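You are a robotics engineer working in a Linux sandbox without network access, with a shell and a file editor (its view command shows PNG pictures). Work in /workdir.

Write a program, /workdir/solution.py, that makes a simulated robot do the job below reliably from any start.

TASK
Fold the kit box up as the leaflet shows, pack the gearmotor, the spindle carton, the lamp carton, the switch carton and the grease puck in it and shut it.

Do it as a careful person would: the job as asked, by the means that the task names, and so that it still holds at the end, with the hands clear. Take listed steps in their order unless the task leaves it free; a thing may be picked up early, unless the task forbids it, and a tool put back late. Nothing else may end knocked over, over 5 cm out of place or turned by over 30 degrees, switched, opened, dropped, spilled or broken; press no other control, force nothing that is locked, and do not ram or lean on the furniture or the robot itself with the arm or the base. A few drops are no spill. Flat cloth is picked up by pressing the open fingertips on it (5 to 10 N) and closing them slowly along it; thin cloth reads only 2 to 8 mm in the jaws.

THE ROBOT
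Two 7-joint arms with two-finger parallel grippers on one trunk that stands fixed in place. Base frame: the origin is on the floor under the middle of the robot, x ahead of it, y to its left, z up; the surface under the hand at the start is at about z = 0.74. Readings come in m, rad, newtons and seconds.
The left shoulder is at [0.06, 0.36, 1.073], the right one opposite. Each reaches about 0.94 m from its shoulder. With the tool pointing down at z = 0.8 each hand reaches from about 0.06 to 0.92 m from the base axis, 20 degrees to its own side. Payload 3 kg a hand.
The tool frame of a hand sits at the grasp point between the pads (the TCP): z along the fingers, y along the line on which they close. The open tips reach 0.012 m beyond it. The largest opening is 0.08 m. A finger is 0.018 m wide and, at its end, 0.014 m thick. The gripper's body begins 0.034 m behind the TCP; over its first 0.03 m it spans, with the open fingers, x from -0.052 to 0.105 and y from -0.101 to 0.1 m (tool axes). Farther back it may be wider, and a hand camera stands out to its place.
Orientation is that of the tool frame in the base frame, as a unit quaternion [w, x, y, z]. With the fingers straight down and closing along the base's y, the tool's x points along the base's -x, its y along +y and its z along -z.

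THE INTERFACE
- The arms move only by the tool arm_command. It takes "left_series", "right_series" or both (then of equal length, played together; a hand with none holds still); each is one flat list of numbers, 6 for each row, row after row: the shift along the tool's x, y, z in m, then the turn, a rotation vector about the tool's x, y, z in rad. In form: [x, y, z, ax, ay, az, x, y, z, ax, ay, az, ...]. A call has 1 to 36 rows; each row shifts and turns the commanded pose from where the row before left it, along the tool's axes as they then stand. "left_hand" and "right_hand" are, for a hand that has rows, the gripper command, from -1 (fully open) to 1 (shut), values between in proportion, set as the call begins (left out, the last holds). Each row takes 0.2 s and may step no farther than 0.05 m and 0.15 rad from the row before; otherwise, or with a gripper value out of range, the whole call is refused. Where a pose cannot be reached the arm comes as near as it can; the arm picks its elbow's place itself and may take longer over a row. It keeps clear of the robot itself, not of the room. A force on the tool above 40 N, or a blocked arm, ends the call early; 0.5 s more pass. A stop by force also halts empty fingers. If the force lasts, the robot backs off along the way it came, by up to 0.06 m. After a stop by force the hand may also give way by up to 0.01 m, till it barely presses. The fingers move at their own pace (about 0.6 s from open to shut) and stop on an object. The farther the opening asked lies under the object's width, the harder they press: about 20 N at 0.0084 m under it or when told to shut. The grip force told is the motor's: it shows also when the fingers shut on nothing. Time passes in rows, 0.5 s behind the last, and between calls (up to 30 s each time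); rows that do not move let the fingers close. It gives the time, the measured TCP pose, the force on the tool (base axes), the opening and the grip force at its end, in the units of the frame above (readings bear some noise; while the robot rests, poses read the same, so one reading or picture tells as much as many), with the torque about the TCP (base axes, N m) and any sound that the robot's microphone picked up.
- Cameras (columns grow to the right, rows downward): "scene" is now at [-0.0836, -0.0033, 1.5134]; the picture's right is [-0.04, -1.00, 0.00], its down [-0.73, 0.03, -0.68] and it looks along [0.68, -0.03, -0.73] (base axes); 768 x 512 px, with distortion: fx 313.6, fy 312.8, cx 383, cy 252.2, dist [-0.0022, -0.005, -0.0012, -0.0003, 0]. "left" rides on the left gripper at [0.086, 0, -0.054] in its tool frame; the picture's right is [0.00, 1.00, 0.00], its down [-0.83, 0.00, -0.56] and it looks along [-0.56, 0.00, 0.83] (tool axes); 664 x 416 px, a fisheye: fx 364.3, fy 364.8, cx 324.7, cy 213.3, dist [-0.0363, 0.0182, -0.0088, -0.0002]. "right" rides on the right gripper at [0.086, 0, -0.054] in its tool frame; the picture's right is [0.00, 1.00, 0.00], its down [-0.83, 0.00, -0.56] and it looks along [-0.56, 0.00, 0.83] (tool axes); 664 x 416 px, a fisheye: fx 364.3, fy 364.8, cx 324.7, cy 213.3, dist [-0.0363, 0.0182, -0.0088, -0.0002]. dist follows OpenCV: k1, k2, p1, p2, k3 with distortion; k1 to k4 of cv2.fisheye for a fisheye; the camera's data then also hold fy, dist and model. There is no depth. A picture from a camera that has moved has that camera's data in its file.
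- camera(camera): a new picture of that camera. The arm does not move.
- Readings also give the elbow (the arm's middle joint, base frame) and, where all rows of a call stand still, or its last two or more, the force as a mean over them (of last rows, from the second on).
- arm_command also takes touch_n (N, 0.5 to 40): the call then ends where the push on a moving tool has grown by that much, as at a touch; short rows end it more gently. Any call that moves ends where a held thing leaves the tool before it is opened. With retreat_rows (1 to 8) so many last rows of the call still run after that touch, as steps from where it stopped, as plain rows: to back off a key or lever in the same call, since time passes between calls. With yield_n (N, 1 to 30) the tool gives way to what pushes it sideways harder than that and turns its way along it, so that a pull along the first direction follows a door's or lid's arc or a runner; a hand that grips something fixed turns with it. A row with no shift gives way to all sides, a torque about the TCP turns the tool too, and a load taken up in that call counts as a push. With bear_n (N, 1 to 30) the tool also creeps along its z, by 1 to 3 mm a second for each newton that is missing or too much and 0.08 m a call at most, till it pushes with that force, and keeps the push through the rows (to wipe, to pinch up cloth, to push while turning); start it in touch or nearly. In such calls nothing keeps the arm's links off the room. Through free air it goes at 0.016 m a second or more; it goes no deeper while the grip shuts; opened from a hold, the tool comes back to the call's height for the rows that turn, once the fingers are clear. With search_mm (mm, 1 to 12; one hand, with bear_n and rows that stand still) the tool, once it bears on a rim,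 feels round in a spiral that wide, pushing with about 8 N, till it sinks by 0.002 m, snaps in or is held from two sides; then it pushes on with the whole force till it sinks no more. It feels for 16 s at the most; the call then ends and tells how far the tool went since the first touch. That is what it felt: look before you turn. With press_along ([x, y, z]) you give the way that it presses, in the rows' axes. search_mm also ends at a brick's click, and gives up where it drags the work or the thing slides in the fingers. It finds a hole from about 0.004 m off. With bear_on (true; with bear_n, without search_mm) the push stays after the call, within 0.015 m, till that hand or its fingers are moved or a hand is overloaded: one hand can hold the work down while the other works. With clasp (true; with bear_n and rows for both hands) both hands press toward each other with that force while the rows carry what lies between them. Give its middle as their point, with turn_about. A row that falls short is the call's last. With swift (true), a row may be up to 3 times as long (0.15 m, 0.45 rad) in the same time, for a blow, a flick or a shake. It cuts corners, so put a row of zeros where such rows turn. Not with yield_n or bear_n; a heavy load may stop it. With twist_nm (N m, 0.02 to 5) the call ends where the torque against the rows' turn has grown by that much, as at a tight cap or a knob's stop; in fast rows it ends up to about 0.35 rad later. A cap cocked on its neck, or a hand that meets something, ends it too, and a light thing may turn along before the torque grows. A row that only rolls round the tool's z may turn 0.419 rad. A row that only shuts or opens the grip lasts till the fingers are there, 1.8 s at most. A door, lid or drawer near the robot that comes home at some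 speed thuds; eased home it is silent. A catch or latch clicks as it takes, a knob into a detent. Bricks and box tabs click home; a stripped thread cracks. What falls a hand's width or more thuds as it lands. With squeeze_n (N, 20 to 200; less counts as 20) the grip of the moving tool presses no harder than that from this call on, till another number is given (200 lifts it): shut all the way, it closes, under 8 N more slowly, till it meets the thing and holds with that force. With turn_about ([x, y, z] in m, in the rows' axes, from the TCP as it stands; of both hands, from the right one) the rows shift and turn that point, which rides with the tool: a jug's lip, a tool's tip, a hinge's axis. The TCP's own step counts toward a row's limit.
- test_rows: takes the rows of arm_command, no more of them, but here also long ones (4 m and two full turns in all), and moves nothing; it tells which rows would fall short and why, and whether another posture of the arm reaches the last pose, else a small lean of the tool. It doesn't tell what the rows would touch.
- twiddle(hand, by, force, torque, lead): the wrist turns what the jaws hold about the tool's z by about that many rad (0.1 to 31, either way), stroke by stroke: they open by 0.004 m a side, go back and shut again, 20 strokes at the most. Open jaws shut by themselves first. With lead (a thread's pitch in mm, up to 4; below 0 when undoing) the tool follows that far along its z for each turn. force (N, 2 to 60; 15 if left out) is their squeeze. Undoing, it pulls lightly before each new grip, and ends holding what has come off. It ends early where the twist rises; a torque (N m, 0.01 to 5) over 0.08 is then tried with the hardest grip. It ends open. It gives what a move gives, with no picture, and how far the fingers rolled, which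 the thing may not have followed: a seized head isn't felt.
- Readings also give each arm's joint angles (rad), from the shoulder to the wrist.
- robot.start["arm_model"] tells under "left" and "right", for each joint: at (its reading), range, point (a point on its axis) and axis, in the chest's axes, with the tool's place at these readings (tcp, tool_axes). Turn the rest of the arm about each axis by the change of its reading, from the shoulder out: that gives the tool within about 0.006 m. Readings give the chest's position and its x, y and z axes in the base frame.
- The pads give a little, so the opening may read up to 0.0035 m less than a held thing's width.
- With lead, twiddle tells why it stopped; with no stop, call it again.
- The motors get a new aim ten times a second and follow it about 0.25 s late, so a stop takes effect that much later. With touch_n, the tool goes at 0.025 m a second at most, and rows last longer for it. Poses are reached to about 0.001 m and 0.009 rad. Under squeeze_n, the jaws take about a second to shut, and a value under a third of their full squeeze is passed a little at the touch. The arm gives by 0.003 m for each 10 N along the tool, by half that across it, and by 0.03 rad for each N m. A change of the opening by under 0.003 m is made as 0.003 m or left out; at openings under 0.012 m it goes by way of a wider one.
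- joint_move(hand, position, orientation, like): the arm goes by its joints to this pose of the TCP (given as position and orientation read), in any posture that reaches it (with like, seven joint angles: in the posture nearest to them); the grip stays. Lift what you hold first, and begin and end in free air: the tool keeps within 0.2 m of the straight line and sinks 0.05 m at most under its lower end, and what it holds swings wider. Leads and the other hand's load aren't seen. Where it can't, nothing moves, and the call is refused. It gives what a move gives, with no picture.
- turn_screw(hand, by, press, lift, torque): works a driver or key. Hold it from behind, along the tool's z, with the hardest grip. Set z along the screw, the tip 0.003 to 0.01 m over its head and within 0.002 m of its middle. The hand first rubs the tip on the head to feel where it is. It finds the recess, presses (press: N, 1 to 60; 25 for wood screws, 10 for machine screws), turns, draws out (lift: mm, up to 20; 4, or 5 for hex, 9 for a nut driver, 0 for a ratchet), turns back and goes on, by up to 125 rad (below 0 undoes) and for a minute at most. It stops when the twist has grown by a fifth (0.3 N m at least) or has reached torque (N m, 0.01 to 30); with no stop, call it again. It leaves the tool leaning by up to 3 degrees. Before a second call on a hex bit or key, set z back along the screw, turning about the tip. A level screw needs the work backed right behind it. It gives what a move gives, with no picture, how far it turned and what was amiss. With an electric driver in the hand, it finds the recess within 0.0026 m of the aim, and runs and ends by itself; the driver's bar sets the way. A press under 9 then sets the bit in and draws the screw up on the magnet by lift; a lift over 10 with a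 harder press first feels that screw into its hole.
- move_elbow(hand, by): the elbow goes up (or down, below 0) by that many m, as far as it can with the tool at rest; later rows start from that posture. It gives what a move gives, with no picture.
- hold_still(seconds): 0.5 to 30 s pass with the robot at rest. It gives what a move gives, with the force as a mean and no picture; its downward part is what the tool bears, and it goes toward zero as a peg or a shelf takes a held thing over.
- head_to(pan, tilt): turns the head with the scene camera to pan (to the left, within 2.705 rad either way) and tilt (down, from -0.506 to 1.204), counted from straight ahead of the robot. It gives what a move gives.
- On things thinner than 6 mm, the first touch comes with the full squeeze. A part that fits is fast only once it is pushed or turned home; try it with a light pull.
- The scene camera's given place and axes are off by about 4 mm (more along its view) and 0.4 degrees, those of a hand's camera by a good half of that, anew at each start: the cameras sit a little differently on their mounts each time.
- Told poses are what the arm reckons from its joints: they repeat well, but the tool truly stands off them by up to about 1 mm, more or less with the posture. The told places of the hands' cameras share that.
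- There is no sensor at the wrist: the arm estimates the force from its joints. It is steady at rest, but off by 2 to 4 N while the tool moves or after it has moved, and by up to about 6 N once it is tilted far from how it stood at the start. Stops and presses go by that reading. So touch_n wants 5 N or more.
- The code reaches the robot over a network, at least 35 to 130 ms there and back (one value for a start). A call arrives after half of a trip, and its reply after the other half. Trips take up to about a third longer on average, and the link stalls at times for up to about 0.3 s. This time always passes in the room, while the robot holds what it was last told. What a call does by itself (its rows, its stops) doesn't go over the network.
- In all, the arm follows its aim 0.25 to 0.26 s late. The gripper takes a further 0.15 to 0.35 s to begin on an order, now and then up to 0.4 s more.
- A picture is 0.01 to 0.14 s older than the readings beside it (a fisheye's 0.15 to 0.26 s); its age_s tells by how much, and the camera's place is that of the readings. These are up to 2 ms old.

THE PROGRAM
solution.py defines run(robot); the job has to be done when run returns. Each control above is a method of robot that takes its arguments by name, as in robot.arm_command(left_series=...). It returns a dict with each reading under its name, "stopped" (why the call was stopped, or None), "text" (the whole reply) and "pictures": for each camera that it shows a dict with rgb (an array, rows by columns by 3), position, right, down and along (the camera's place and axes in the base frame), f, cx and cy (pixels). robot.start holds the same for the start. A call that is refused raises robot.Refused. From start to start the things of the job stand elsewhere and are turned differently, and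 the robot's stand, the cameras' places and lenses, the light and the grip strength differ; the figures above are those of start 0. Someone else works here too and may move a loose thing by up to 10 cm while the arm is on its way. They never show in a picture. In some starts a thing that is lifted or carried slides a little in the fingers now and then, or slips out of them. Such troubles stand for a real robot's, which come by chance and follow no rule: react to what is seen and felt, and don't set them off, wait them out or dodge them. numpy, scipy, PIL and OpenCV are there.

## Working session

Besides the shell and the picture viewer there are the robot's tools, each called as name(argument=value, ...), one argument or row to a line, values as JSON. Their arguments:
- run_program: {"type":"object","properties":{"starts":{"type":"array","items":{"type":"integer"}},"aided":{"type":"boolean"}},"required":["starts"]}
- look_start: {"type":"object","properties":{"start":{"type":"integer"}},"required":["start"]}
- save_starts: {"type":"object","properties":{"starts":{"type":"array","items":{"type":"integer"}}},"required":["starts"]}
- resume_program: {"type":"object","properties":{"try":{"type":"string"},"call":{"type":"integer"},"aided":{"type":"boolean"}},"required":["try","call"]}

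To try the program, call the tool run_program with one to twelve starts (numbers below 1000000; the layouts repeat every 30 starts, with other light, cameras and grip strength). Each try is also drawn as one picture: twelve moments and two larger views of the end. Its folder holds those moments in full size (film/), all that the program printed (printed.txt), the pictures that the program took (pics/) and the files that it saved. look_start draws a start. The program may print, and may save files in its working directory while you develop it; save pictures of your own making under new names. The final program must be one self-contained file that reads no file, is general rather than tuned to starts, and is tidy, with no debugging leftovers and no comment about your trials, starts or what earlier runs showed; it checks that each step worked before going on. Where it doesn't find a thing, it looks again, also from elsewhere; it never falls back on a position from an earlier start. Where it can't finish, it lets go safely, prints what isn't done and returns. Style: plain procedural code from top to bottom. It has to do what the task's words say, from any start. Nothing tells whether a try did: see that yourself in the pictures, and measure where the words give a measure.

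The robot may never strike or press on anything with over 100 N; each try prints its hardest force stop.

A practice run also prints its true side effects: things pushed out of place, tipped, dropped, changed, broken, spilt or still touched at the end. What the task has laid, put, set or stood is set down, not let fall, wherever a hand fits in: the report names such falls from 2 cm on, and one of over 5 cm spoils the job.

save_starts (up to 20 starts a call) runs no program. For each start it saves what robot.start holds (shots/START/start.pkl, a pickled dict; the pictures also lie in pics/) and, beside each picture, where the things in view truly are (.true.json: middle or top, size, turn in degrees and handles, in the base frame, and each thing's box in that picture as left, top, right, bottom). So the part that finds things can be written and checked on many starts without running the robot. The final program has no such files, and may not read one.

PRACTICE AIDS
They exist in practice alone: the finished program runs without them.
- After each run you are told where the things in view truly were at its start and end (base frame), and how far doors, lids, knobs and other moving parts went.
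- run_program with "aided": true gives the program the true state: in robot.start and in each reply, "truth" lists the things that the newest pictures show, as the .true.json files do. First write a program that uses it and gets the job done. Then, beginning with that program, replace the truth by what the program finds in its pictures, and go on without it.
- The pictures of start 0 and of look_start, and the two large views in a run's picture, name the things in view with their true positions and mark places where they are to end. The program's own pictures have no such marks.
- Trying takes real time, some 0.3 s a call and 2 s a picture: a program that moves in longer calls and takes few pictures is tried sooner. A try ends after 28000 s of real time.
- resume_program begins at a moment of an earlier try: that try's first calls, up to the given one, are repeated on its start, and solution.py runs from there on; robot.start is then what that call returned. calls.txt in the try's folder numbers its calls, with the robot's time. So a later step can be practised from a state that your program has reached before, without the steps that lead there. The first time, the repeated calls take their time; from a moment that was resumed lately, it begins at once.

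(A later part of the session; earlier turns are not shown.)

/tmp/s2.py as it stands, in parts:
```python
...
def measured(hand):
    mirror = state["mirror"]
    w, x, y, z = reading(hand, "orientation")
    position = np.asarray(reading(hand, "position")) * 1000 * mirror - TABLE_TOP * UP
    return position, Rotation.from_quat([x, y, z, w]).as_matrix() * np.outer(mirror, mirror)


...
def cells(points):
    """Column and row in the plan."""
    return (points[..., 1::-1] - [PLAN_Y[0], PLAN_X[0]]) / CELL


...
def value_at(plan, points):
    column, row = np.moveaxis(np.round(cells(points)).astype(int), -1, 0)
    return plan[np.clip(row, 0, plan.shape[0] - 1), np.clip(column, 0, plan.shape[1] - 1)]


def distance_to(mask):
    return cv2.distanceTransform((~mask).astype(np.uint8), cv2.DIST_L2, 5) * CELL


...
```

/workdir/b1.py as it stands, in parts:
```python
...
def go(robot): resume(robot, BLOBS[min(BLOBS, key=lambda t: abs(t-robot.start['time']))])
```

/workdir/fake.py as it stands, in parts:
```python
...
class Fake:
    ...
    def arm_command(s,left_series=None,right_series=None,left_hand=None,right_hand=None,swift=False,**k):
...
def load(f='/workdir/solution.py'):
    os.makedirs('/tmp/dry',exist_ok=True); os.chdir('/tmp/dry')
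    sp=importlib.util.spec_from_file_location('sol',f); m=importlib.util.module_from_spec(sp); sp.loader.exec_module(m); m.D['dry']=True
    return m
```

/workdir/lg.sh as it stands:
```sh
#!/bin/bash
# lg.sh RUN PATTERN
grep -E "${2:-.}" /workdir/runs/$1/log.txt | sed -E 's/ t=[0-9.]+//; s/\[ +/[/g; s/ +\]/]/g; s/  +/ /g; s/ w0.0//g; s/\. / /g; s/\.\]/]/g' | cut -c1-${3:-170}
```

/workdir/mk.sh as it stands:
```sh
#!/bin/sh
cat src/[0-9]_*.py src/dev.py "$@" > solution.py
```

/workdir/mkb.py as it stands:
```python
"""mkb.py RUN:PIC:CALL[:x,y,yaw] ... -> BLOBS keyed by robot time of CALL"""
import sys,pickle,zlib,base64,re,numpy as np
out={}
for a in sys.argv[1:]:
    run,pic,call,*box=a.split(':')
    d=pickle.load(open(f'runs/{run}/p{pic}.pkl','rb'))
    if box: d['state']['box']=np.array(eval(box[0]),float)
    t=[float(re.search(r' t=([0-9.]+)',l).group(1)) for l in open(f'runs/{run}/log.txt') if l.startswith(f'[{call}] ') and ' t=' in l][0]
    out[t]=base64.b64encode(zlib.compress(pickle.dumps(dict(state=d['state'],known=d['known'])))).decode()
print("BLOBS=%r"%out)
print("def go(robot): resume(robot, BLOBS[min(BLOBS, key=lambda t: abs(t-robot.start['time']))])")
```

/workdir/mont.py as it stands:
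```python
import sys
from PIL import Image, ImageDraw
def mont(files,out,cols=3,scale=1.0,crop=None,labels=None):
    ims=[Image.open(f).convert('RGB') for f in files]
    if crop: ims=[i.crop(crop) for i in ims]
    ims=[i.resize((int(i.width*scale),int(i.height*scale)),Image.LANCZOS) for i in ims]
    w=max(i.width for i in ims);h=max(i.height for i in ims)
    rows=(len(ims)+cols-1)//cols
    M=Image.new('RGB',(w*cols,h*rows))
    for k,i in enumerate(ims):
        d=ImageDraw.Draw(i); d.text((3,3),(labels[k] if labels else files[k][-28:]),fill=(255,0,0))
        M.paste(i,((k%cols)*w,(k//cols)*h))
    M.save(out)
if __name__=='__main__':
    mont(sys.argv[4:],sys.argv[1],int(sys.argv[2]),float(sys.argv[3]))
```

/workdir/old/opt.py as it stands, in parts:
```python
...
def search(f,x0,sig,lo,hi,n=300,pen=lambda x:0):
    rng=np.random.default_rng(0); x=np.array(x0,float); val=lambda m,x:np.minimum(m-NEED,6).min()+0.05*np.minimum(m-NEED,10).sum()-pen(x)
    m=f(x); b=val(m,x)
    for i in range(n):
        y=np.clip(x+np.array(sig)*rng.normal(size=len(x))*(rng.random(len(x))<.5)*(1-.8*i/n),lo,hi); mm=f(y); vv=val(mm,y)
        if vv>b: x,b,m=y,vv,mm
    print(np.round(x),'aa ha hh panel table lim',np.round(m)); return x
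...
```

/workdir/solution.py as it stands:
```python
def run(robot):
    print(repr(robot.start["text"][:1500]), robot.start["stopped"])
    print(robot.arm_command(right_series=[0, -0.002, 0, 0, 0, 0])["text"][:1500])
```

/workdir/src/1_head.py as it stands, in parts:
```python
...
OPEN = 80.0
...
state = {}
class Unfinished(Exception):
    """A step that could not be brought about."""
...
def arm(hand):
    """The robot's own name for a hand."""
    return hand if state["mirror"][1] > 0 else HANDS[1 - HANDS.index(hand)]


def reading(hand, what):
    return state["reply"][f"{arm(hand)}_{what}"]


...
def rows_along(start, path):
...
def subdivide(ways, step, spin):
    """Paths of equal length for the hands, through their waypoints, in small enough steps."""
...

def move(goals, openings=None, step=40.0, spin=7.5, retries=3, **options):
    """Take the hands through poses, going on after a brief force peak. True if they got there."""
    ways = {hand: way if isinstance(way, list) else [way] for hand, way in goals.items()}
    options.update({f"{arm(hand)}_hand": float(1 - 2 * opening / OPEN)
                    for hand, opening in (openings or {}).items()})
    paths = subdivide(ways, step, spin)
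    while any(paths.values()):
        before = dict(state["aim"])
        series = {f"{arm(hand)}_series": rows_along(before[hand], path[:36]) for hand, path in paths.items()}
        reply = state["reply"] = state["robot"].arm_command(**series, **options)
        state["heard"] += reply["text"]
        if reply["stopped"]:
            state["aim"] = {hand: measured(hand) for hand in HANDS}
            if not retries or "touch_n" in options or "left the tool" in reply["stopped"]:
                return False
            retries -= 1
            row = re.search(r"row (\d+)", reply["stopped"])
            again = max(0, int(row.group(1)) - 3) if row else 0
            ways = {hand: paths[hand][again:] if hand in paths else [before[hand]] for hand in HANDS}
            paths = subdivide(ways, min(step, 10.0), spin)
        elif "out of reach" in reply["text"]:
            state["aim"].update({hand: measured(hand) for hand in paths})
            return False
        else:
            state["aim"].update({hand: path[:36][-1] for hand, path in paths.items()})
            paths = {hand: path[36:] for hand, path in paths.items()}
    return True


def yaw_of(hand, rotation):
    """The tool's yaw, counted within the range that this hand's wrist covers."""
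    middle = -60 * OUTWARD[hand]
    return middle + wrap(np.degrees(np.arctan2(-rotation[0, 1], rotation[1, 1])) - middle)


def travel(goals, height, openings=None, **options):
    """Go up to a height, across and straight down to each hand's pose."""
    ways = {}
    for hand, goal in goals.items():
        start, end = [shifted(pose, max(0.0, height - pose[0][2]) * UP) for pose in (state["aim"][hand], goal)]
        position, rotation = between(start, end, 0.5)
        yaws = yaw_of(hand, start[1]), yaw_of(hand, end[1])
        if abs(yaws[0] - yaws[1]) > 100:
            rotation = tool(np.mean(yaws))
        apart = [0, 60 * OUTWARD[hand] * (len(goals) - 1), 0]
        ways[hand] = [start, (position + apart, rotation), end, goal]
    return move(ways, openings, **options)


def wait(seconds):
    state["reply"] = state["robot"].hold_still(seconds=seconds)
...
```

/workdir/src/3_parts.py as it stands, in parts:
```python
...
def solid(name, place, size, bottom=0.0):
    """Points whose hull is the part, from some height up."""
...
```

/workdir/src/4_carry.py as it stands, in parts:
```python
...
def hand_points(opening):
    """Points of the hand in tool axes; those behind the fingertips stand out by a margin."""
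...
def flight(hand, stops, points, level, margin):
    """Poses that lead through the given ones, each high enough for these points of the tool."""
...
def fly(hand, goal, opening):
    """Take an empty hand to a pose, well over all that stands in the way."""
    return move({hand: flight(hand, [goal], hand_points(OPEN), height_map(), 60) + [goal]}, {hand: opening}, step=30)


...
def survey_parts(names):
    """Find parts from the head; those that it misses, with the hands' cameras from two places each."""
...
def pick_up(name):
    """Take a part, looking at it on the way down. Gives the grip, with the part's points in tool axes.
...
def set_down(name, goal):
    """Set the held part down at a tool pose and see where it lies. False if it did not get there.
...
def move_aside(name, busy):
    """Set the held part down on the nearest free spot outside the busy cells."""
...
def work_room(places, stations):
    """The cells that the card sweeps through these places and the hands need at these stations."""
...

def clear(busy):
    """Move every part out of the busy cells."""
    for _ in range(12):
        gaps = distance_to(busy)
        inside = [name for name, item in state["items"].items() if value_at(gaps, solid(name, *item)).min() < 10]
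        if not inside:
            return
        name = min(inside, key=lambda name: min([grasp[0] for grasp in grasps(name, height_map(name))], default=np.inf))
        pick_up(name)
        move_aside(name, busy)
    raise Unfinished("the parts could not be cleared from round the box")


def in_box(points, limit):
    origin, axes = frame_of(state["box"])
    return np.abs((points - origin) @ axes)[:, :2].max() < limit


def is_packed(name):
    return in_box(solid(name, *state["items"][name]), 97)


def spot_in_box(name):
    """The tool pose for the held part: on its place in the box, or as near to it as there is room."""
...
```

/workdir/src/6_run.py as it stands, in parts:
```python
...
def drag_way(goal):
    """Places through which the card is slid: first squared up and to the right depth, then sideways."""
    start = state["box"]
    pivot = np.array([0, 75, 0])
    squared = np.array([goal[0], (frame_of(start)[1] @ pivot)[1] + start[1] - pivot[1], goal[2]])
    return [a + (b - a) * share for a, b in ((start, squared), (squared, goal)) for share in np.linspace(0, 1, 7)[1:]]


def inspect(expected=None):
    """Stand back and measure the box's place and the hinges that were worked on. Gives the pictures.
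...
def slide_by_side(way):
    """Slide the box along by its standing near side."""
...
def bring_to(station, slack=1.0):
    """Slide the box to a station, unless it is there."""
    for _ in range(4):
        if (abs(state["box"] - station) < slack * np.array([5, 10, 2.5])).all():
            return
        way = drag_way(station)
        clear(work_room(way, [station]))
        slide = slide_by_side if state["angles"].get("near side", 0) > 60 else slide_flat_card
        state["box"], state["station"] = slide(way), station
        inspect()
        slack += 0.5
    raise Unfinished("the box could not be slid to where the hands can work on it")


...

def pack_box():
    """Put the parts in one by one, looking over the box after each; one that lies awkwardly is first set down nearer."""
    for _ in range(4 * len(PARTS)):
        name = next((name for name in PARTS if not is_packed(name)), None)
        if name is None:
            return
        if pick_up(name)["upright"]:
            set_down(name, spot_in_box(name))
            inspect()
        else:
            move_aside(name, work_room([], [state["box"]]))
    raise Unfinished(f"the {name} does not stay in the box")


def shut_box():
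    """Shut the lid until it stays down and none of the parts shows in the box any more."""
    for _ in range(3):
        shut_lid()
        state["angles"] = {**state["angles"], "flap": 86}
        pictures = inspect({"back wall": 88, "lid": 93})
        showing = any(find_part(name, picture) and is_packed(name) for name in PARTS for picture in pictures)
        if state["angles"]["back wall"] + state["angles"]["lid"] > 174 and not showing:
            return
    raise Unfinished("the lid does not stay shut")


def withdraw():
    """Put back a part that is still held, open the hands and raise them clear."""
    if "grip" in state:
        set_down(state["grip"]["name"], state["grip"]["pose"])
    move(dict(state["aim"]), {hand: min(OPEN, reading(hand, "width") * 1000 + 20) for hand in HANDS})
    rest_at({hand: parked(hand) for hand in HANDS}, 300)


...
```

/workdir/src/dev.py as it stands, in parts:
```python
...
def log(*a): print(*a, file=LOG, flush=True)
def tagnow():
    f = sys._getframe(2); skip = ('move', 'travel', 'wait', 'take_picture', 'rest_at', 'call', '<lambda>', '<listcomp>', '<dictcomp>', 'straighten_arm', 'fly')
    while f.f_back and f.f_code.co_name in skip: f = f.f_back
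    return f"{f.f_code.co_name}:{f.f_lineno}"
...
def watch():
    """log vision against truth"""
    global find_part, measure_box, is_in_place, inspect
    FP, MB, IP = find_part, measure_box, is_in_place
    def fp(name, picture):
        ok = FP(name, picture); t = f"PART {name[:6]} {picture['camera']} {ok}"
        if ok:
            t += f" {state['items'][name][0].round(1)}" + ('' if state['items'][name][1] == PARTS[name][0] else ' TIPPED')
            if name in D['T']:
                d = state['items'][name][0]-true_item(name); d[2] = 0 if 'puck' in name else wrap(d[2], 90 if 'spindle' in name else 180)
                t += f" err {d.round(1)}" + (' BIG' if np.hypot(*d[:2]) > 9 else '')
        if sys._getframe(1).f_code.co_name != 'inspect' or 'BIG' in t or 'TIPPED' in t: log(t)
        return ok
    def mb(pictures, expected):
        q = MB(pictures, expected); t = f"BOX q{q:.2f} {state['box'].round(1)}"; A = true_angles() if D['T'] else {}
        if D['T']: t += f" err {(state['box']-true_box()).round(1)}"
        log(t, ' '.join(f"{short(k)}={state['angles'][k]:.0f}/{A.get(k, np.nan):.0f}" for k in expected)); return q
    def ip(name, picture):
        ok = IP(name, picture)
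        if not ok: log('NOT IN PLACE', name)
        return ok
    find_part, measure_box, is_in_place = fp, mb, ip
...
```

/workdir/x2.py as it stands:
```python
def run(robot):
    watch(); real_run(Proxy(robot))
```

resume_program(
  try="071_start102",
  call=138,
  aided=true,
)

```text
start 102: the program ran to its end; ended at 296 s after 1 calls; force stops 2, the hardest at 40 N; side effects: kit box front is still touched; kit box inner is still touched; kit box back is still touched; kit box lid is still touched; picture: runs/072_start102/film.png
truly, at the start (base frame, m): kit box middle [0.676, 0.009, 0.741], turned -1.0 degrees; gearmotor middle [0.598, 0.456, 0.756], turned -113.0 degrees; kit box inside top [0.676, 0.01, 0.743], turned -1.0 degrees; spindle carton middle [0.894, -0.302, 0.757], turned -16.0 degrees; lamp carton middle [0.626, -0.419, 0.756], turned -158.0 degrees; switch carton middle [0.529, -0.249, 0.751], turned 161.0 degrees; grease puck middle [0.725, 0.458, 0.755], turned -149.0 degrees; kit box inner wall middle [0.673, -0.171, 0.741], turned to 0.0 degrees (shut 90.0, open 0.0); kit box wall top middle [0.673, -0.144, 0.741], turned to -0.0 degrees (shut 90.0, open 0.0); kit box left lid wing middle [0.57, 0.26, 0.741], turned to 0.0 degrees (shut 90.0, open 0.0); kit box left back ear middle [0.558, 0.136, 0.741], turned to 0.0 degrees (shut 90.0, open 0.0); kit box left front ear middle [0.553, -0.117, 0.741], turned to -0.0 degrees (shut 90.0, open 0.0); kit box front wall middle [0.674, -0.117, 0.741], turned to -0.0 degrees (shut 90.0, open 0.0); kit box lid middle [0.681, 0.255, 0.741], turned to 0.0 degrees (shut 90.0, open 0.0); kit box back wall middle [0.678, 0.134, 0.741], turned to -0.0 degrees (shut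 90.0, open 0.0); kit box right front ear middle [0.794, -0.121, 0.741], turned to -0.0 degrees (shut 90.0, open 0.0)
truly, at the end (base frame, m): kit box middle [0.603, -0.108, 0.742], turned -3.0 degrees; gearmotor middle [0.598, 0.456, 0.756], turned -113.0 degrees; kit box inside top [0.603, -0.106, 0.743], turned -3.0 degrees; spindle carton middle [0.894, -0.302, 0.757], turned -16.0 degrees; lamp carton middle [0.685, -0.418, 0.756], turned -158.0 degrees; switch carton middle [0.505, -0.416, 0.751], turned 160.0 degrees; grease puck middle [0.725, 0.458, 0.755], turned -149.0 degrees; kit box front wall middle [0.599, -0.209, 0.766], turned to 89.9 degrees (shut 90.0, open 0.0); kit box inner wall middle [0.599, -0.203, 0.768], turned to 109.4 degrees (shut 90.0, open 0.0); kit box wall top middle [0.599, -0.206, 0.791], turned to 70.8 degrees (shut 90.0, open 0.0); kit box back wall middle [0.609, 0.018, 0.742], turned to -0.2 degrees (shut 90.0, open 0.0); kit box left front ear middle [0.531, -0.203, 0.766], turned to 89.6 degrees (shut 90.0, open 0.0); kit box right front ear middle [0.667, -0.209, 0.766], turned to 89.6 degrees (shut 90.0, open 0.0); kit box lid middle [0.614, 0.138, 0.741], turned to 0.1 degrees (shut 90.0, open 0.0); kit box left back ear middle [0.538, -0.006, 0.766], turned to 89.3 degrees (shut 90.0, open 0.0); kit box right back ear middle [0.678, -0.01, 0.766], turned to 84.6 degrees (shut 90.0, open 0.0)
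truly, parts that move: kit box inner wall turns from 90 (shut) to 0 (open) degrees: 0 at the start, 0 to 109.4 on the way, 109.4 at the end; kit box wall top turns from 90 (shut) to 0 (open) degrees: -0 at the start, -0.1 to 96.3 on the way, 70.8 at the end; kit box left lid wing turns from 90 (shut) to 0 (open) degrees: 0 at the start, 0 to 0.2 on the way, 0.2 at the end; kit box left back ear turns from 90 (shut) to 0 (open) degrees: 0 at the start, -27.9 to 172 on the way, 89.3 at the end; kit box left front ear turns from 90 (shut) to 0 (open) degrees: -0 at the start, -27.9 to 172 on the way, 89.6 at the end; kit box front wall turns from 90 (shut) to 0 (open) degrees: -0 at the start, -0.1 to 90.5 on the way, 89.9 at the end; kit box lid turns from 90 (shut) to 0 (open) degrees: 0 at the start, 0 to 0.1 on the way, 0.1 at the end; kit box back wall turns from 90 (shut) to 0 (open) degrees: -0 at the start, -0.2 to 0.9 on the way, -0.2 at the end
"time: 295.2\nleft_position: [0.6019, 0.0582, 0.7556]\nleft_orientation: [-0.039, 0.023, 0.999, 0.001]\nleft_ft_force: [-3.7, 3.7, 16.2]\nleft_wrist_torque: [-0.03, -0.12, 0.13]\nleft_width: 0.0801\nleft_gripper_force: 0.1\nleft_joint angles: [0.614, 0.745, -0.113, 1.841, 0.192, 0.637, 0.323]\nleft_elbow: [0.2901, 0.2089, 1.2491]\nright_position: [0.5953, -0.204, 0.7664]\nright_orientation: [-0.001, 0.023, 1.0, 0.003]\nright_ft_force: [-0.8, -6.5, 5.8]\nright_wrist_torque: [-0.05, 0.17, -0.06]\nright_width: 0.0112\nright_gripper_force: 21.3\nright_joint angles: [0.524, 0.593, -0.213, 2.147, 0.307, 0.428, 0.112]\nright_elbow: [0.2799, -0.253, 1.29]\nleft joints allow a turn about the tool's z of: [4.538, -2.094]\nright joints allow a turn about the tool's z of: [2.269, -4.712]\nchest position: [-0.0006, -0.0003, 1.073]\nchest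 axes: [[1.0, 0.0, 0.0005], [0.0, 1.0, 0.0003], [-0.0005, -0.0003, 1.0]]\nhead pan, tilt: [-0.002, 0.85]\nstops so far: 2, the hardest at 40 N" None
time: 296.4
left_position: [0.6024, 0.0578, 0.7561]
left_orientation: [-0.038, 0.022, 0.999, 0.0]
left_ft_force: [-0.1, 0.8, 2.6]
left_wrist_torque: [-0.2, -0.05, -0.01]
left_width: 0.0798
left_gripper_force: 0.1
left_joint angles: [0.616, 0.745, -0.113, 1.84, 0.192, 0.637, 0.325]
left_elbow: [0.2899, 0.2092, 1.2498]
right_position: [0.5952, -0.2061, 0.7663]
right_orientation: [0.0, 0.022, 1.0, 0.001]
right_ft_force: [-0.1, 3.1, -1.9]
right_wrist_torque: [-0.19, -0.12, 0.1]
right_width: 0.0088
right_gripper_force: 37.7
right_joint angles: [0.525, 0.592, -0.218, 2.15, 0.302, 0.426, 0.112]
right_elbow: [0.2789, -0.253, 1.29]
right joints allow a turn about the tool's z of: [2.443, -4.712]
chest position: [-0.0001, -0.0001, 1.073]
chest axes: [[1.0, 0.0, 0.0001], [0.0, 1.0, 0.0], [-0.0001, 0.0, 1.0]]
head pan, tilt: [-0.002, 0.85]
stops so far: 2, the hardest at 40 N
```

```bash
cd /workdir && ./mk.sh x2.py; grep -c "passed its limit" runs/071_start102/log.txt; cat > o2.py <<'E'
import sys; from vt import *
for run in sys.argv[1:]:
    ns=sorted(int(f.split('/p')[-1][:-4]) for f in glob.glob(f'runs/{run}/p*.pkl')); out=[]
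    for n in ns:
        d=pickle.load(open(f'runs/{run}/p{n}.pkl','rb'))
        if d['camera']!='scene' or 'box' not in d['state']: continue
        state.clear(); state.update(d['state']); state['reply']=d['reply']
        e=[(np.linalg.norm(measured(h)[0]-state['aim'][h][0]),np.degrees(Rotation.from_matrix(measured(h)[1].T@state['aim'][h][1]).magnitude())) for h in HANDS]
        out.append(np.ravel(e))
    o=np.array(out); print(run,'mm L',' '.join('%.1f'%v for v in o[::2,0]),'| R',' '.join('%.1f'%v for v in o[::2,2]),'| deg %.1f %.1f'%(np.median(o[:,[1,3]]),o[:,[1,3]].max()))
E
python3 o2.py $(ls runs | grep -E '^0(70|71|68)_')
```

```text
2
068_start68 mm L 0.5 0.3 0.2 0.7 1.0 0.6 1.5 0.6 1.7 1.7 | R 0.7 1.1 1.3 1.3 0.2 0.4 0.4 2.3 0.8 1.0 | deg 0.2 0.5
068_start72 mm L 0.3 1.3 0.9 0.6 0.7 0.8 1.6 1.1 1.6 3.1 3.8 | R 0.5 0.4 3.1 0.4 0.7 0.3 0.6 1.1 1.0 1.2 1.5 | deg 0.2 0.5
068_start73 mm L 0.7 0.2 0.6 0.4 1.6 0.9 1.8 1.8 1.7 0.2 1.6 | R 0.7 0.2 0.6 1.0 0.9 0.4 0.5 0.6 1.4 0.2 0.2 | deg 0.2 0.5
068_start75 mm L 0.4 0.6 0.3 0.2 1.9 2.5 2.6 0.3 0.6 0.9 | R 0.8 0.6 0.4 0.2 2.9 0.5 0.4 1.5 0.9 0.4 | deg 0.2 0.7
068_start77 mm L 0.6 | R 0.9 | deg 0.3 0.3
068_start79 mm L 0.3 0.4 0.2 0.2 0.4 1.6 0.9 0.6 1.3 0.9 1.6 | R 0.2 0.5 0.7 1.3 0.5 0.4 0.9 0.2 0.3 1.4 1.6 | deg 0.2 0.6
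068_start80 mm L 0.3 0.9 0.3 0.6 0.5 1.1 1.0 0.4 1.1 0.6 0.8 | R 0.5 1.1 1.4 0.2 0.1 0.2 0.7 0.6 1.0 0.1 1.3 | deg 0.2 0.5
068_start81 mm L 0.5 0.5 0.7 0.7 0.2 2.6 1.8 2.2 1.0 2.9 1.4 | R 0.2 0.7 0.6 0.5 0.4 0.5 1.1 1.2 1.2 0.2 0.3 | deg 0.2 0.7
070_start61 mm L 0.0 0.3 0.2 0.6 0.8 0.2 0.1 1.0 0.3 0.6 1.0 1.6 | R 0.0 0.7 1.6 0.6 0.8 0.8 0.4 0.5 1.4 0.3 0.5 0.4 | deg 0.2 0.5
070_start76 mm L 0.7 0.2 0.3 0.2 0.4 0.5 0.3 0.8 0.5 1.4 0.9 | R 0.2 0.6 0.0 2.7 0.5 1.3 0.2 0.9 0.7 0.1 0.5 | deg 0.2 0.5
070_start77 mm L 0.6 0.5 0.4 0.3 0.8 2.2 2.0 2.1 1.9 2.7 2.6 | R 0.5 1.5 0.5 0.5 0.2 0.7 0.7 0.7 0.8 0.4 0.7 | deg 0.3 0.5
070_start82 mm L 0.4 0.5 1.0 0.5 0.9 1.5 1.9 1.7 0.4 1.9 2.5 | R 0.4 1.8 0.2 0.5 0.6 0.5 0.9 1.4 0.4 0.5 0.1 | deg 0.2 0.4
070_start83 mm L 0.5 1.0 0.5 1.8 0.7 1.2 1.4 0.5 2.2 0.7 1.5 | R 0.5 1.2 1.3 1.2 0.4 0.5 0.3 0.4 0.4 0.3 0.7 | deg 0.2 0.5
070_start84 mm L 0.7 0.1 0.7 1.0 0.8 0.9 0.9 0.6 0.3 1.5 3.1 | R 0.2 1.5 1.5 1.5 0.4 0.6 0.7 0.6 0.3 1.0 0.8 | deg 0.2 0.5
070_start87 mm L 0.5 0.7 0.4 0.6 1.3 1.3 1.0 1.6 1.1 1.0 2.0 | R 0.4 0.3 0.2 0.7 1.8 0.2 0.2 0.2 1.1 0.5 0.5 | deg 0.2 0.5
070_start88 mm L 0.4 0.4 0.4 0.6 0.4 0.9 0.4 0.9 2.0 0.4 1.1 | R 0.2 1.1 1.1 1.3 0.6 0.7 0.2 0.5 1.2 0.6 0.6 | deg 0.2 0.5
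070_start89 mm L 0.4 0.4 0.1 0.5 | R 0.3 0.4 0.4 0.9 | deg 0.2 0.4
071_start102 mm L 0.6 1.5 0.2 0.2 8.6 8.3 | R 0.6 1.7 1.9 0.9 0.6 0.5 | deg 0.4 0.7
071_start103 mm L 0.5 0.2 0.3 0.4 0.8 1.5 1.9 1.3 0.5 0.5 | R 1.1 0.5 1.3 0.4 1.4 0.5 0.4 0.3 1.2 0.6 | deg 0.2 0.6
071_start111 mm L 0.7 0.5 0.7 0.4 1.1 1.0 1.8 1.7 0.8 0.9 1.4 1.3 | R 0.3 0.3 0.9 0.4 0.7 0.2 0.3 0.8 0.4 1.5 1.7 0.6 | deg 0.2 0.4
071_start118 mm L 0.6 0.5 0.8 0.6 0.4 0.8 0.9 0.6 0.9 0.8 0.5 0.5 | R 0.3 0.9 0.8 1.0 0.7 0.6 0.3 0.8 0.3 0.9 0.5 0.2 | deg 0.2 0.5
071_start84 mm L 0.5 0.7 1.2 0.8 0.6 1.6 1.8 0.5 0.4 0.5 0.4 | R 0.0 1.1 1.6 3.0 0.9 1.5 0.5 0.4 0.5 0.3 1.3 | deg 0.2 0.5
071_start89 mm L 0.4 0.5 0.2 0.9 1.3 0.7 0.4 0.4 0.7 1.2 1.2 | R 0.3 0.7 0.4 1.0 0.5 0.6 0.7 1.6 1.2 0.5 1.6 | deg 0.2 0.4
071_start90 mm L 0.3 0.3 0.6 0.1 0.4 0.5 0.4 1.3 0.5 0.4 | R 0.5 0.5 0.6 0.9 0.7 0.2 0.5 0.7 0.5 1.2 | deg 0.2 0.5
071_start99 mm L 0.4 0.5 0.7 0.5 3.3 3.0 2.9 2.3 3.5 0.5 1.1 1.3 | R 0.3 0.6 0.4 0.4 0.4 0.6 0.5 0.9 2.2 1.6 0.2 0.5 | deg 0.2 0.5
```

```bash
cd /workdir && grep -ho "STOP .*" runs/0[5-7]*/log.txt | sed -E 's/[0-9]+/N/g; s/(left|right) hand/X/; s/ heard.*//' | cut -c1-95 | sort | uniq -c | sort -rn | head -12; tail -12 runs/071_start103/log.txt | cut -c1-150;  tail -12 runs/070_start84/log.txt | cut -c1-100; ls runs/070_start84/p3[89]*.pkl runs/071_start103/p3[34]*.pkl
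```

```text
    206 STOP stopped in row N (X): the force on the tool passed its limit at N N (the readings are from
    135 STOP stopped in row N (X): the force on the tool changed by as much as was asked; the commanded
     33 STOP stopped in row N (X): the force on the tool passed its limit at N N (the readings are fro 
     15 STOP stopped in row N (X): the held thing left the tool; the commanded pose is now the measured
      8 STOP stopped in row N (X): the arm was blocked (arm near the other arm); the commanded pose is 
      7 STOP stopped in row N (X): the force on the tool passed its limit at N N (the reading 
      4 STOP stopped in row N (X): the force on the tool passed its limit at N N (the readings 
      1 STOP stopped in row N (X): the held thing left the tool; the commanded pose is now the 
      1 STOP stopped in row N (X): the force on the tool passed its limit at N N (the readin 
[332] pick_up:895  t=674 l:[186.5 440.7  18.5] F[1 1 2] w66.0 
[334] pick_up:896  t=675 l:[186.4 440.5  18.3] F[1 1 2] w40.5 g20 
[335] carry:796  t=678 l:[185.3 276.1 126.3] F[-1  0  0] w36.5 STOP stopped in row 11 (left hand): the held thing left the tool; the commanded pose is
[336] set_down:922  t=679 l:[185.2 275.7 126. ] F[0 1 0] w50.5 
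[337] set_down:925  t=680 l:[185.9 275.6 201. ] F[1 1 0] w50.5 
PART grease left True [  706.3   181.9 -1380. ] err [-0.7 -0.1  0. ]
[339] inspect:1361  t=683 l:[  1.1 343.1 234.9] F[0 1 1] w50.5 r:[ -17.5 -165.8  234.9] F[-1 -2 -1] w79.8 
[340] inspect:1361  t=685 l:[  1.2 343.  234.9] F[0 1 1] w80.0 r:[ -17.6 -166.   234.9] F[-1 -2 -1] w79.8 
BOX q0.73 [ 607.6 -113.1    2. ] err [-2.4 -2.1  0. ] 
[344] withdraw:1507  t=687 l:[  1.  343.  234.9] F[0 1 1] w80.0 r:[ -17.9 -165.9  234.9] F[-1 -2 -1] w79.8 
[345] withdraw:1508  t=690 l:[-138.2  538.2  350.1] F[0 0 0] w80.0 r:[-168.5 -301.3  349.5] F[ 0 -1  2] w79.8 
[346] withdraw:1508  t=691 l:[-138.2  538.1  350.3] F[ 0 -1  0] w80.0 r:[-168.  -301.3  349.5] F[ 0 -1  2] w79.8 
[384] pick_up:882  t=792 l:[176.5 447.6  20.7] F[0 2 1] w40.7 g20 
[385] carry:784  t=794 l:[167.6 325.8 130. ] F[-2  0  0] w34.7 STOP stopped in row 9 (left hand): th
[386] set_down:908  t=796 l:[167.7 325.6 129.9] F[-1  0  0] w49.7 
[387] set_down:911  t=797 l:[167.  325.5 204.1] F[-1  1  0] w49.7 
PART grease left False miss 2.8
[389] park:813  t=802 l:[-121.8  528.7  350.4] F[0 0 0] w79.7 
PART grease scene False miss 2.8
PART grease left False miss 2.8
PART grease right False miss 2.8
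[393] withdraw:1504  t=804 l:[-121.5  528.5  350.5] F[0 0 0] w79.7 r:[-108.8 -310.5  349.9] F[ 1 -1 
[394] withdraw:1505  t=806 l:[-121.4  529.2  350.6] F[0 1 0] w79.7 r:[-109.1 -310.5  350.3] F[ 0 -1 
[395] withdraw:1505  t=807 l:[-121.4  529.4  350.5] F[ 0  1 -1] w79.7 r:[-109.1 -310.6  350.2] F[ 0 
runs/070_start84/p380.pkl
runs/070_start84/p383.pkl
runs/070_start84/p388.pkl
runs/070_start84/p39.pkl
runs/070_start84/p390.pkl
runs/070_start84/p391.pkl
runs/070_start84/p392.pkl
runs/071_start103/p33.pkl
runs/071_start103/p330.pkl
runs/071_start103/p333.pkl
runs/071_start103/p338.pkl
runs/071_start103/p341.pkl
runs/071_start103/p342.pkl
runs/071_start103/p343.pkl
```

```bash
cd /workdir && python3 - <<'E'
p='src/1_head.py'; s=open(p).read()
a=s.index('def move('); b=s.index('def yaw_of(')
s=s[:a]+'''def is_astray(hand, limit):
    """Whether a hand that nothing pushes stands off its aim: the robot has then taken another aim itself."""
    return np.linalg.norm(reading(hand, "ft_force")) < 5 and np.linalg.norm(measured(hand)[0] - state["aim"][hand][0]) > limit


def move(goals, openings=None, step=40.0, spin=7.5, retries=3, **options):
    """Take the hands through poses, going on after a brief force peak. True if they got there."""
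    ways = {hand: way if isinstance(way, list) else [way] for hand, way in goals.items()}
    options.update({f"{arm(hand)}_hand": float(1 - 2 * opening / OPEN)
                    for hand, opening in (openings or {}).items()})
    paths = subdivide(ways, step, spin)
    while count := min(36, *map(len, paths.values())):
        before = dict(state["aim"])
        series = {f"{arm(hand)}_series": rows_along(before[hand], path[:count]) for hand, path in paths.items()}
        reply = state["reply"] = state["robot"].arm_command(**series, **options)
        state["heard"] += reply["text"]
        state["aim"].update({hand: path[count - 1] for hand, path in paths.items()})
        stop = reply["stopped"] or ""
        if not stop and "out of reach" in reply["text"]:
            state["aim"].update({hand: measured(hand) for hand in paths})
            return False
        if stop or any(is_astray(hand, 6) for hand in HANDS):
            state["aim"] = {hand: measured(hand) for hand in HANDS}
            if not retries or "touch_n" in options or "left the tool" in stop:
                return False
            retries -= 1
            row = re.search(r"row (\\d+)", stop)
            again = max(0, int(row.group(1)) - 3) if row else count - 1
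            ways = {hand: paths[hand][again:] if hand in paths else [before[hand]] for hand in HANDS}
            paths = subdivide(ways, min(step, 10.0), spin)
        else:
            paths = {hand: path[count:] for hand, path in paths.items()}
    return True


def arrive(ways, openings=None, **options):
    """Move to poses in free air, where a small drift of the aims shows and can be taken up."""
    move(ways, openings, **options)
    for hand in ways:
        if is_astray(hand, 1.5):
            state["aim"][hand] = measured(hand)[0], state["aim"][hand][1]


'''+s[b:]
s=s.replace("def travel(goals, height, openings=None, **options):","def travel(goals, height, openings=None):").replace("    return move(ways, openings, **options)\n\n\ndef wait","    arrive(ways, openings)\n\n\ndef wait")
open(p,'w').write(s)
p='src/4_carry.py'; s=open(p).read()
s=s.replace("    return move({hand: flight(hand, [goal], hand_points(OPEN)","    arrive({hand: flight(hand, [goal], hand_points(OPEN)")
s=s.replace('''def clear(busy):
    """Move every part out of the busy cells."""
    for _ in range(12):
        gaps = distance_to(busy)
        inside = [name for name, item in state["items"].items() if value_at(gaps, solid(name, *item)).min() < 10]
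''','''def clear(busy, but=None):
    """Move the loose parts out of the busy cells."""
    for _ in range(12):
        gaps = distance_to(busy)
        inside = [name for name, item in state["items"].items()
                  if name != but and not is_packed(name) and value_at(gaps, solid(name, *item)).min() < 10]
''')
s=s.replace('''    return in_box(solid(name, *state["items"][name]), 97)''','''    return "back wall" in state["angles"] and in_box(solid(name, *state["items"][name]), 97)''')
open(p,'w').write(s)
p='src/6_run.py'; s=open(p).read()
a=s.index('def pack_box('); b=s.index('def shut_box(')
s=s[:a]+'''def uncover(name):
    """Slide the box off a part that may have rolled under its lid, and back once the part is out of the way."""
    main = state["station"]
    way = drag_way(main - [0, 250, 0])
    clear(work_room(way, []), but=name)
    state["box"] = state["station"] = slide_by_side(way)
    inspect()
    survey_parts([name])
    bring_to(main, 4)


def pack_box():
    """Put the parts in one by one, looking over the box after each; one that lies awkwardly is first set down nearer."""
    uncovered = []
    for _ in range(4 * len(PARTS)):
        name = next((name for name in PARTS if not is_packed(name)), None)
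        if name is None:
            return
        try:
            if pick_up(name)["upright"]:
                set_down(name, spot_in_box(name))
                inspect()
            else:
                move_aside(name, work_room([], [state["box"]]))
        except Unfinished:
            if "grip" in state or name in uncovered:
                raise
            uncovered.append(name)
            uncover(name)
    raise Unfinished(f"the {name} does not stay in the box")


'''+s[b:]
open(p,'w').write(s)
p='src/dev.py'; s=open(p).read()
s=s.replace("'straighten_arm', 'fly')","'straighten_arm', 'fly', 'arrive')")
s=s.replace("    global find_part, measure_box, is_in_place, inspect\n","""    global find_part, measure_box, is_in_place, is_astray
    IA = is_astray
    def ia(hand, limit):
        r = IA(hand, limit)
        if r: log('ASTRAY', limit, hand, (measured(hand)[0]-state['aim'][hand][0]).round(1))
        return r
    is_astray = ia
""")
open(p,'w').write(s)
E
grep -n "travel(.*step\|= travel\|if travel\|if fly\|not fly" src/*.py; python3 --version; sed -n '/^def inspect/,/^def cage/p' src/6_run.py
```

```text
Python 3.13.15
def inspect(expected=None):
    """Stand back and measure the box's place and the hinges that were worked on. Gives the pictures.

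    Packed parts go along with the box; a part that shows well outside it at a new place is noted there.
    """
    before, packed = state["box"], list(filter(is_packed, PARTS))
    for yaw, least in ((None, 0.55), (0, 0.35)):
        rest_at({hand: watching(hand, yaw) for hand in HANDS}, 235)
        pictures = [lay_out(take_picture(camera)) for camera in ("scene",) + HANDS]
        if measure_box(pictures, expected or {}) > least:
            break
    else:
        raise Unfinished("the box is not to be seen in the shape that it should have")
    for name in PARTS:
        place, size = state["items"][name]
        if name in packed:
            spin = state["box"][2] - before[2]
            place = state["box"] + turn(UP, spin) @ (place - before)
        if not find_part(name, pictures[0]) or np.linalg.norm((state["items"][name][0] - place)[:2]) < 25 \
                or name in packed and in_box([state["items"][name][0] * [1, 1, 0]], 115):
            state["items"][name] = place, size
    return pictures


def cage(side, place, off=0.0):
```

```bash
cd /workdir && python3 - <<'E'
p='src/6_run.py'; s=open(p).read()
s=s.replace('''def inspect(expected=None):''','''def inspect(expected=None, slid_to=None):''')
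s=s.replace('''    before, packed = state["box"], list(filter(is_packed, PARTS))
''','''    before, packed = state["box"], list(filter(is_packed, PARTS))
    if slid_to is not None:
        state["box"] = slid_to
''')
s=s.replace('''        state["box"], state["station"] = slide(way), station
        inspect()
''','''        state["station"] = station
        inspect(slid_to=slide(way))
''')
s=s.replace('''    state["box"] = state["station"] = slide_by_side(way)
    inspect()
''','''    state["station"] = way[-1]
    inspect(slid_to=slide_by_side(way))
''')
open(p,'w').write(s)
E
python3 mkb.py 071_start103:341:340 070_start84:390:389 > b1.py
cat > x3.py <<'E'
def run(robot):
    watch(); go(robot)
    try:
        if is_packed('grease puck'): uncover('grease puck')
        pack_box(); shut_box(); print('done')
    except Unfinished as e: print('UNF', e)
    withdraw()
E
./mk.sh b1.py x3.py; python3 -c "import ast;ast.parse(open('solution.py').read())"
```

```text
(no output)
```

resume_program(
  try="071_start103",
  call=340,
  aided=true,
)

```text
start 103: the program ran to its end; ended at 847 s after 74 calls; force stops 3, the hardest at 40 N; side effects: none; picture: runs/073_start103/film.png
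truly, at the start (base frame, m): kit box middle [0.666, -0.117, 0.741], turned 24.0 degrees; gearmotor middle [0.585, 0.347, 0.756], turned 139.0 degrees; kit box inside top [0.665, -0.115, 0.743], turned 24.0 degrees; spindle carton middle [0.653, -0.45, 0.757], turned 177.0 degrees; lamp carton middle [0.703, -0.516, 0.756], turned 179.0 degrees; switch carton middle [0.542, -0.384, 0.751], turned 110.0 degrees; grease puck middle [0.73, 0.21, 0.755], turned -46.0 degrees; kit box left lid wing middle [0.463, 0.066, 0.741], turned to 0.0 degrees (shut 90.0, open 0.0); kit box lid middle [0.565, 0.108, 0.741], turned to 0.0 degrees (shut 90.0, open 0.0); kit box left back ear middle [0.505, -0.052, 0.741], turned to 0.0 degrees (shut 90.0, open 0.0); kit box left front ear middle [0.608, -0.282, 0.741], turned to -0.0 degrees (shut 90.0, open 0.0); kit box back wall middle [0.614, -0.002, 0.741], turned to -0.0 degrees (shut 90.0, open 0.0); kit box lid flap middle [0.518, 0.214, 0.741], turned to 0.0 degrees (shut 90.0, open 0.0); kit box inner wall middle [0.739, -0.281, 0.741], turned to 0.0 degrees (shut 90.0, open 0.0); kit box right lid wing middle [0.665, 0.156, 0.741], turned to 0.0 degrees (shut 90.0, open 0.0); kit box wall top middle [0.728, -0.257, 0.741], turned to 0.0 degrees (shut 90.0, open 0.0)
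truly, at the end (base frame, m): kit box middle [0.59, -0.11, 0.741], turned 0.0 degrees; kit box wall top middle [0.59, -0.209, 0.79], turned to 87.8 degrees (shut 90.0, open 0.0); kit box front wall middle [0.59, -0.212, 0.766], turned to 89.4 degrees (shut 90.0, open 0.0); kit box inner wall middle [0.59, -0.205, 0.766], turned to 91.3 degrees (shut 90.0, open 0.0); kit box lid flap middle [0.59, -0.201, 0.766], turned to 86.2 degrees (shut 90.0, open 0.0)
truly, parts that move: kit box left lid wing turns from 90 (shut) to 0 (open) degrees: 0 at the start, 0 to 169.5 on the way, 95.3 at the end; kit box lid turns from 90 (shut) to 0 (open) degrees: 0 at the start, 0 to 93.5 on the way, 93.5 at the end; kit box left back ear turns from 90 (shut) to 0 (open) degrees: 0 at the start, -27.9 to 172 on the way, 89.4 at the end; kit box left front ear turns from 90 (shut) to 0 (open) degrees: -0 at the start, -27.9 to 171.9 on the way, 89.6 at the end; kit box back wall turns from 90 (shut) to 0 (open) degrees: -0 at the start, -0.3 to 90.5 on the way, 87.5 at the end; kit box lid flap turns from 90 (shut) to 0 (open) degrees: 0 at the start, 0 to 122.6 on the way, 86.2 at the end; kit box inner wall turns from 90 (shut) to 0 (open) degrees: 0 at the start, 0 to 109.3 on the way, 91.3 at the end; kit box right lid wing turns from 90 (shut) to 0 (open) degrees: 0 at the start, 0 to 172 on the way, 96.8 at the end
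done
```

resume_program(
  try="070_start84",
  call=389,
  aided=true,
)

```text
start 84: the program ran to its end; ended at 846 s after 22 calls; force stops 3, the hardest at 40 N; side effects: none; picture: runs/074_start84/film.png
truly, at the start (base frame, m): kit box middle [0.528, -0.038, 0.741], turned 15.0 degrees; gearmotor middle [0.399, 0.391, 0.756], turned -67.0 degrees; kit box inside top [0.528, -0.036, 0.743], turned 15.0 degrees; spindle carton middle [0.581, -0.391, 0.757], turned 77.0 degrees; lamp carton middle [0.425, -0.29, 0.756], turned 136.0 degrees; switch carton middle [0.446, -0.423, 0.751], turned 41.0 degrees; grease puck middle [0.696, 0.256, 0.755], turned -133.0 degrees; kit box right lid wing middle [0.571, 0.232, 0.741], turned to 0.0 degrees (shut 90.0, open 0.0); kit box right back ear middle [0.612, 0.114, 0.741], turned to 0.0 degrees (shut 90.0, open 0.0); kit box lid middle [0.465, 0.2, 0.741], turned to 0.0 degrees (shut 90.0, open 0.0); kit box back wall middle [0.496, 0.084, 0.741], turned to -0.0 degrees (shut 90.0, open 0.0); kit box lid flap middle [0.435, 0.312, 0.741], turned to 0.0 degrees (shut 90.0, open 0.0); kit box left front ear middle [0.444, -0.192, 0.741], turned to -0.0 degrees (shut 90.0, open 0.0); kit box inner wall middle [0.574, -0.212, 0.741], turned to 0.0 degrees (shut 90.0, open 0.0); kit box wall top middle [0.567, -0.186, 0.741], turned to 0.0 degrees (shut 90.0, open 0.0); kit box left lid wing middle [0.357, 0.175, 0.741], turned to 0.0 degrees (shut 90.0, open 0.0)
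truly, at the end (base frame, m): kit box middle [0.562, -0.36, 0.741], turned 0.0 degrees; gearmotor middle [0.525, -0.316, 0.759], turned -90.0 degrees; kit box inside top [0.562, -0.358, 0.743], turned 0.0 degrees; spindle carton middle [0.6, -0.308, 0.76], turned 90.0 degrees; lamp carton middle [0.609, -0.401, 0.759], turned -90.0 degrees; switch carton middle [0.51, -0.401, 0.754], turned 1.0 degrees; grease puck middle [0.633, 0.111, 0.755], turned 45.0 degrees; kit box wall top middle [0.562, -0.458, 0.79], turned to 88.8 degrees (shut 90.0, open 0.0); kit box left side middle [0.466, -0.36, 0.766], turned to 89.8 degrees (shut 90.0, open 0.0); kit box inner wall middle [0.562, -0.455, 0.766], turned to 90.3 degrees (shut 90.0, open 0.0); kit box front wall middle [0.562, -0.462, 0.766], turned to 89.4 degrees (shut 90.0, open 0.0); kit box left back ear middle [0.492, -0.261, 0.766], turned to 87.9 degrees (shut 90.0, open 0.0); kit box right side middle [0.659, -0.36, 0.766], turned to 89.1 degrees (shut 90.0, open 0.0); kit box left lid wing middle [0.471, -0.135, 0.825], turned to 95.9 degrees (shut 90.0, open 0.0); kit box back wall middle [0.562, -0.237, 0.753], turned to 27.5 degrees (shut 90.0, open 0.0); kit box right back ear middle [0.632, -0.259, 0.766], turned to 85.2 degrees (shut 90.0, open 0.0)
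truly, parts that move: kit box right lid wing turns from 90 (shut) to 0 (open) degrees: 0 at the start, 0 to 172 on the way, 97.1 at the end; kit box right back ear turns from 90 (shut) to 0 (open) degrees: 0 at the start, -43.2 to 167.4 on the way, 85.2 at the end; kit box lid turns from 90 (shut) to 0 (open) degrees: 0 at the start, -1.8 to 3.2 on the way, -1.2 at the end; kit box back wall turns from 90 (shut) to 0 (open) degrees: -0 at the start, -0.3 to 90.6 on the way, 27.5 at the end; kit box lid flap turns from 90 (shut) to 0 (open) degrees: 0 at the start, 0 to 121 on the way, 63.3 at the end; kit box left front ear turns from 90 (shut) to 0 (open) degrees: -0 at the start, -23.6 to 170.5 on the way, 89.6 at the end; kit box inner wall turns from 90 (shut) to 0 (open) degrees: 0 at the start, 0 to 109.5 on the way, 90.3 at the end; kit box wall top turns from 90 (shut) to 0 (open) degrees: 0 at the start, -0.1 to 97.2 on the way, 88.8 at the end
UNF the grease puck is not to be seen
```

```bash
cd /workdir && ./lg.sh 074_start84 . 120 | tail -22; ls runs/074_start84/p*.png; cat m.py
```

```text
[1] slide_by_side:1430 l:[-120.6 529.9 350] F[-1 1 0] w79.7 r:[-98 0.1 32.4] F[0 -2 0] w43.7 
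[2] slide_by_side:1431 r:[-98.1 -0.3 31.8] F[1 -3 0] w2.5 g34 
[3] slide_by_side:1432 r:[-93.8 -250.8 31.9] F[-1 1 -1] w2.5 g34 
[4] slide_by_side:1433 r:[-93.8 -251 31.9] F[-1 0 -1] w43.7 
[5] inspect:1378 l:[0.1 340.3 234.9] F[1 0 1] w79.7 r:[0.1 -170.5 234.5] F[-2 -1 -2] w43.7 
[6] inspect:1378 l:[0 340.5 235] F[1 0 1] w79.7 r:[0.1 -170.3 234.5] F[-2 -1 -2] w79.7 
BOX q0.71 [560.2 -359.3 0.5] err [-1.8 0.7 0.5] 
[10] park:839 l:[-104.2 781 349.5] F[-1 0 1] w79.7 
[11] park:840 joint_move l:[-104.3 780.4 350.1] F[0 1 1] w79.7 q[-0.05 -0.49 -0.09 2.51 -0.05 1.12 -1.68] from [0.14 -0.
[12] park:839 r:[-111.1 -60.6 350.3] F[-1 -3 0] w79.7 
PART grease scene False
PART grease left False
PART grease right False
[16] survey_parts:849 l:[116.3 778.3 349.9] F[-1 1 1] w79.7 
PART grease left False
[18] survey_parts:849 r:[108.7 -61.7 349.4] F[1 -1 0] w79.7 
PART grease right False
[20] withdraw:1542 l:[115.9 778.5 349.9] F[0 0 0] w79.7 r:[108.6 -62 349.7] F[1 -1 0] w79.7 
[21] withdraw:1543 l:[-103.8 779.9 349.6] F[0 1 0] w79.7 r:[-111 -60.6 349.8] F[1 0 0] w79.7 
[22] withdraw:1543 l:[-103.3 780 349.6] F[-1 1 0] w79.7 r:[-110.9 -60.6 350] F[1 0 0] w79.7 
runs/074_start84/p13.png
runs/074_start84/p14.png
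runs/074_start84/p15.png
runs/074_start84/p17.png
runs/074_start84/p19.png
runs/074_start84/p7.png
runs/074_start84/p8.png
runs/074_start84/p9.png
import sys,glob,os
from mont import mont
# usage: m.py cols scale name1 name2 ... (call numbers or saved names; last run or R=dir)
R=os.environ.get('R') or sorted(glob.glob('/workdir/runs/*'))[-1]
f=[]
for a in sys.argv[3:]:
    g=sorted(glob.glob(f'{R}/p{int(a)}.png')) if a.isdigit() else sorted(glob.glob(f'{R}/{a}.png'))
    if not g: print('missing',a)
    f+=g
if os.path.exists('/workdir/v/a.png'): os.remove('/workdir/v/a.png')
mont(f,'/workdir/v/a.png',int(sys.argv[1]),float(sys.argv[2]))
```

```bash
cd /workdir && R=runs/074_start84 python3 m.py 2 0.8 13 14
```

```text
(no output)
```

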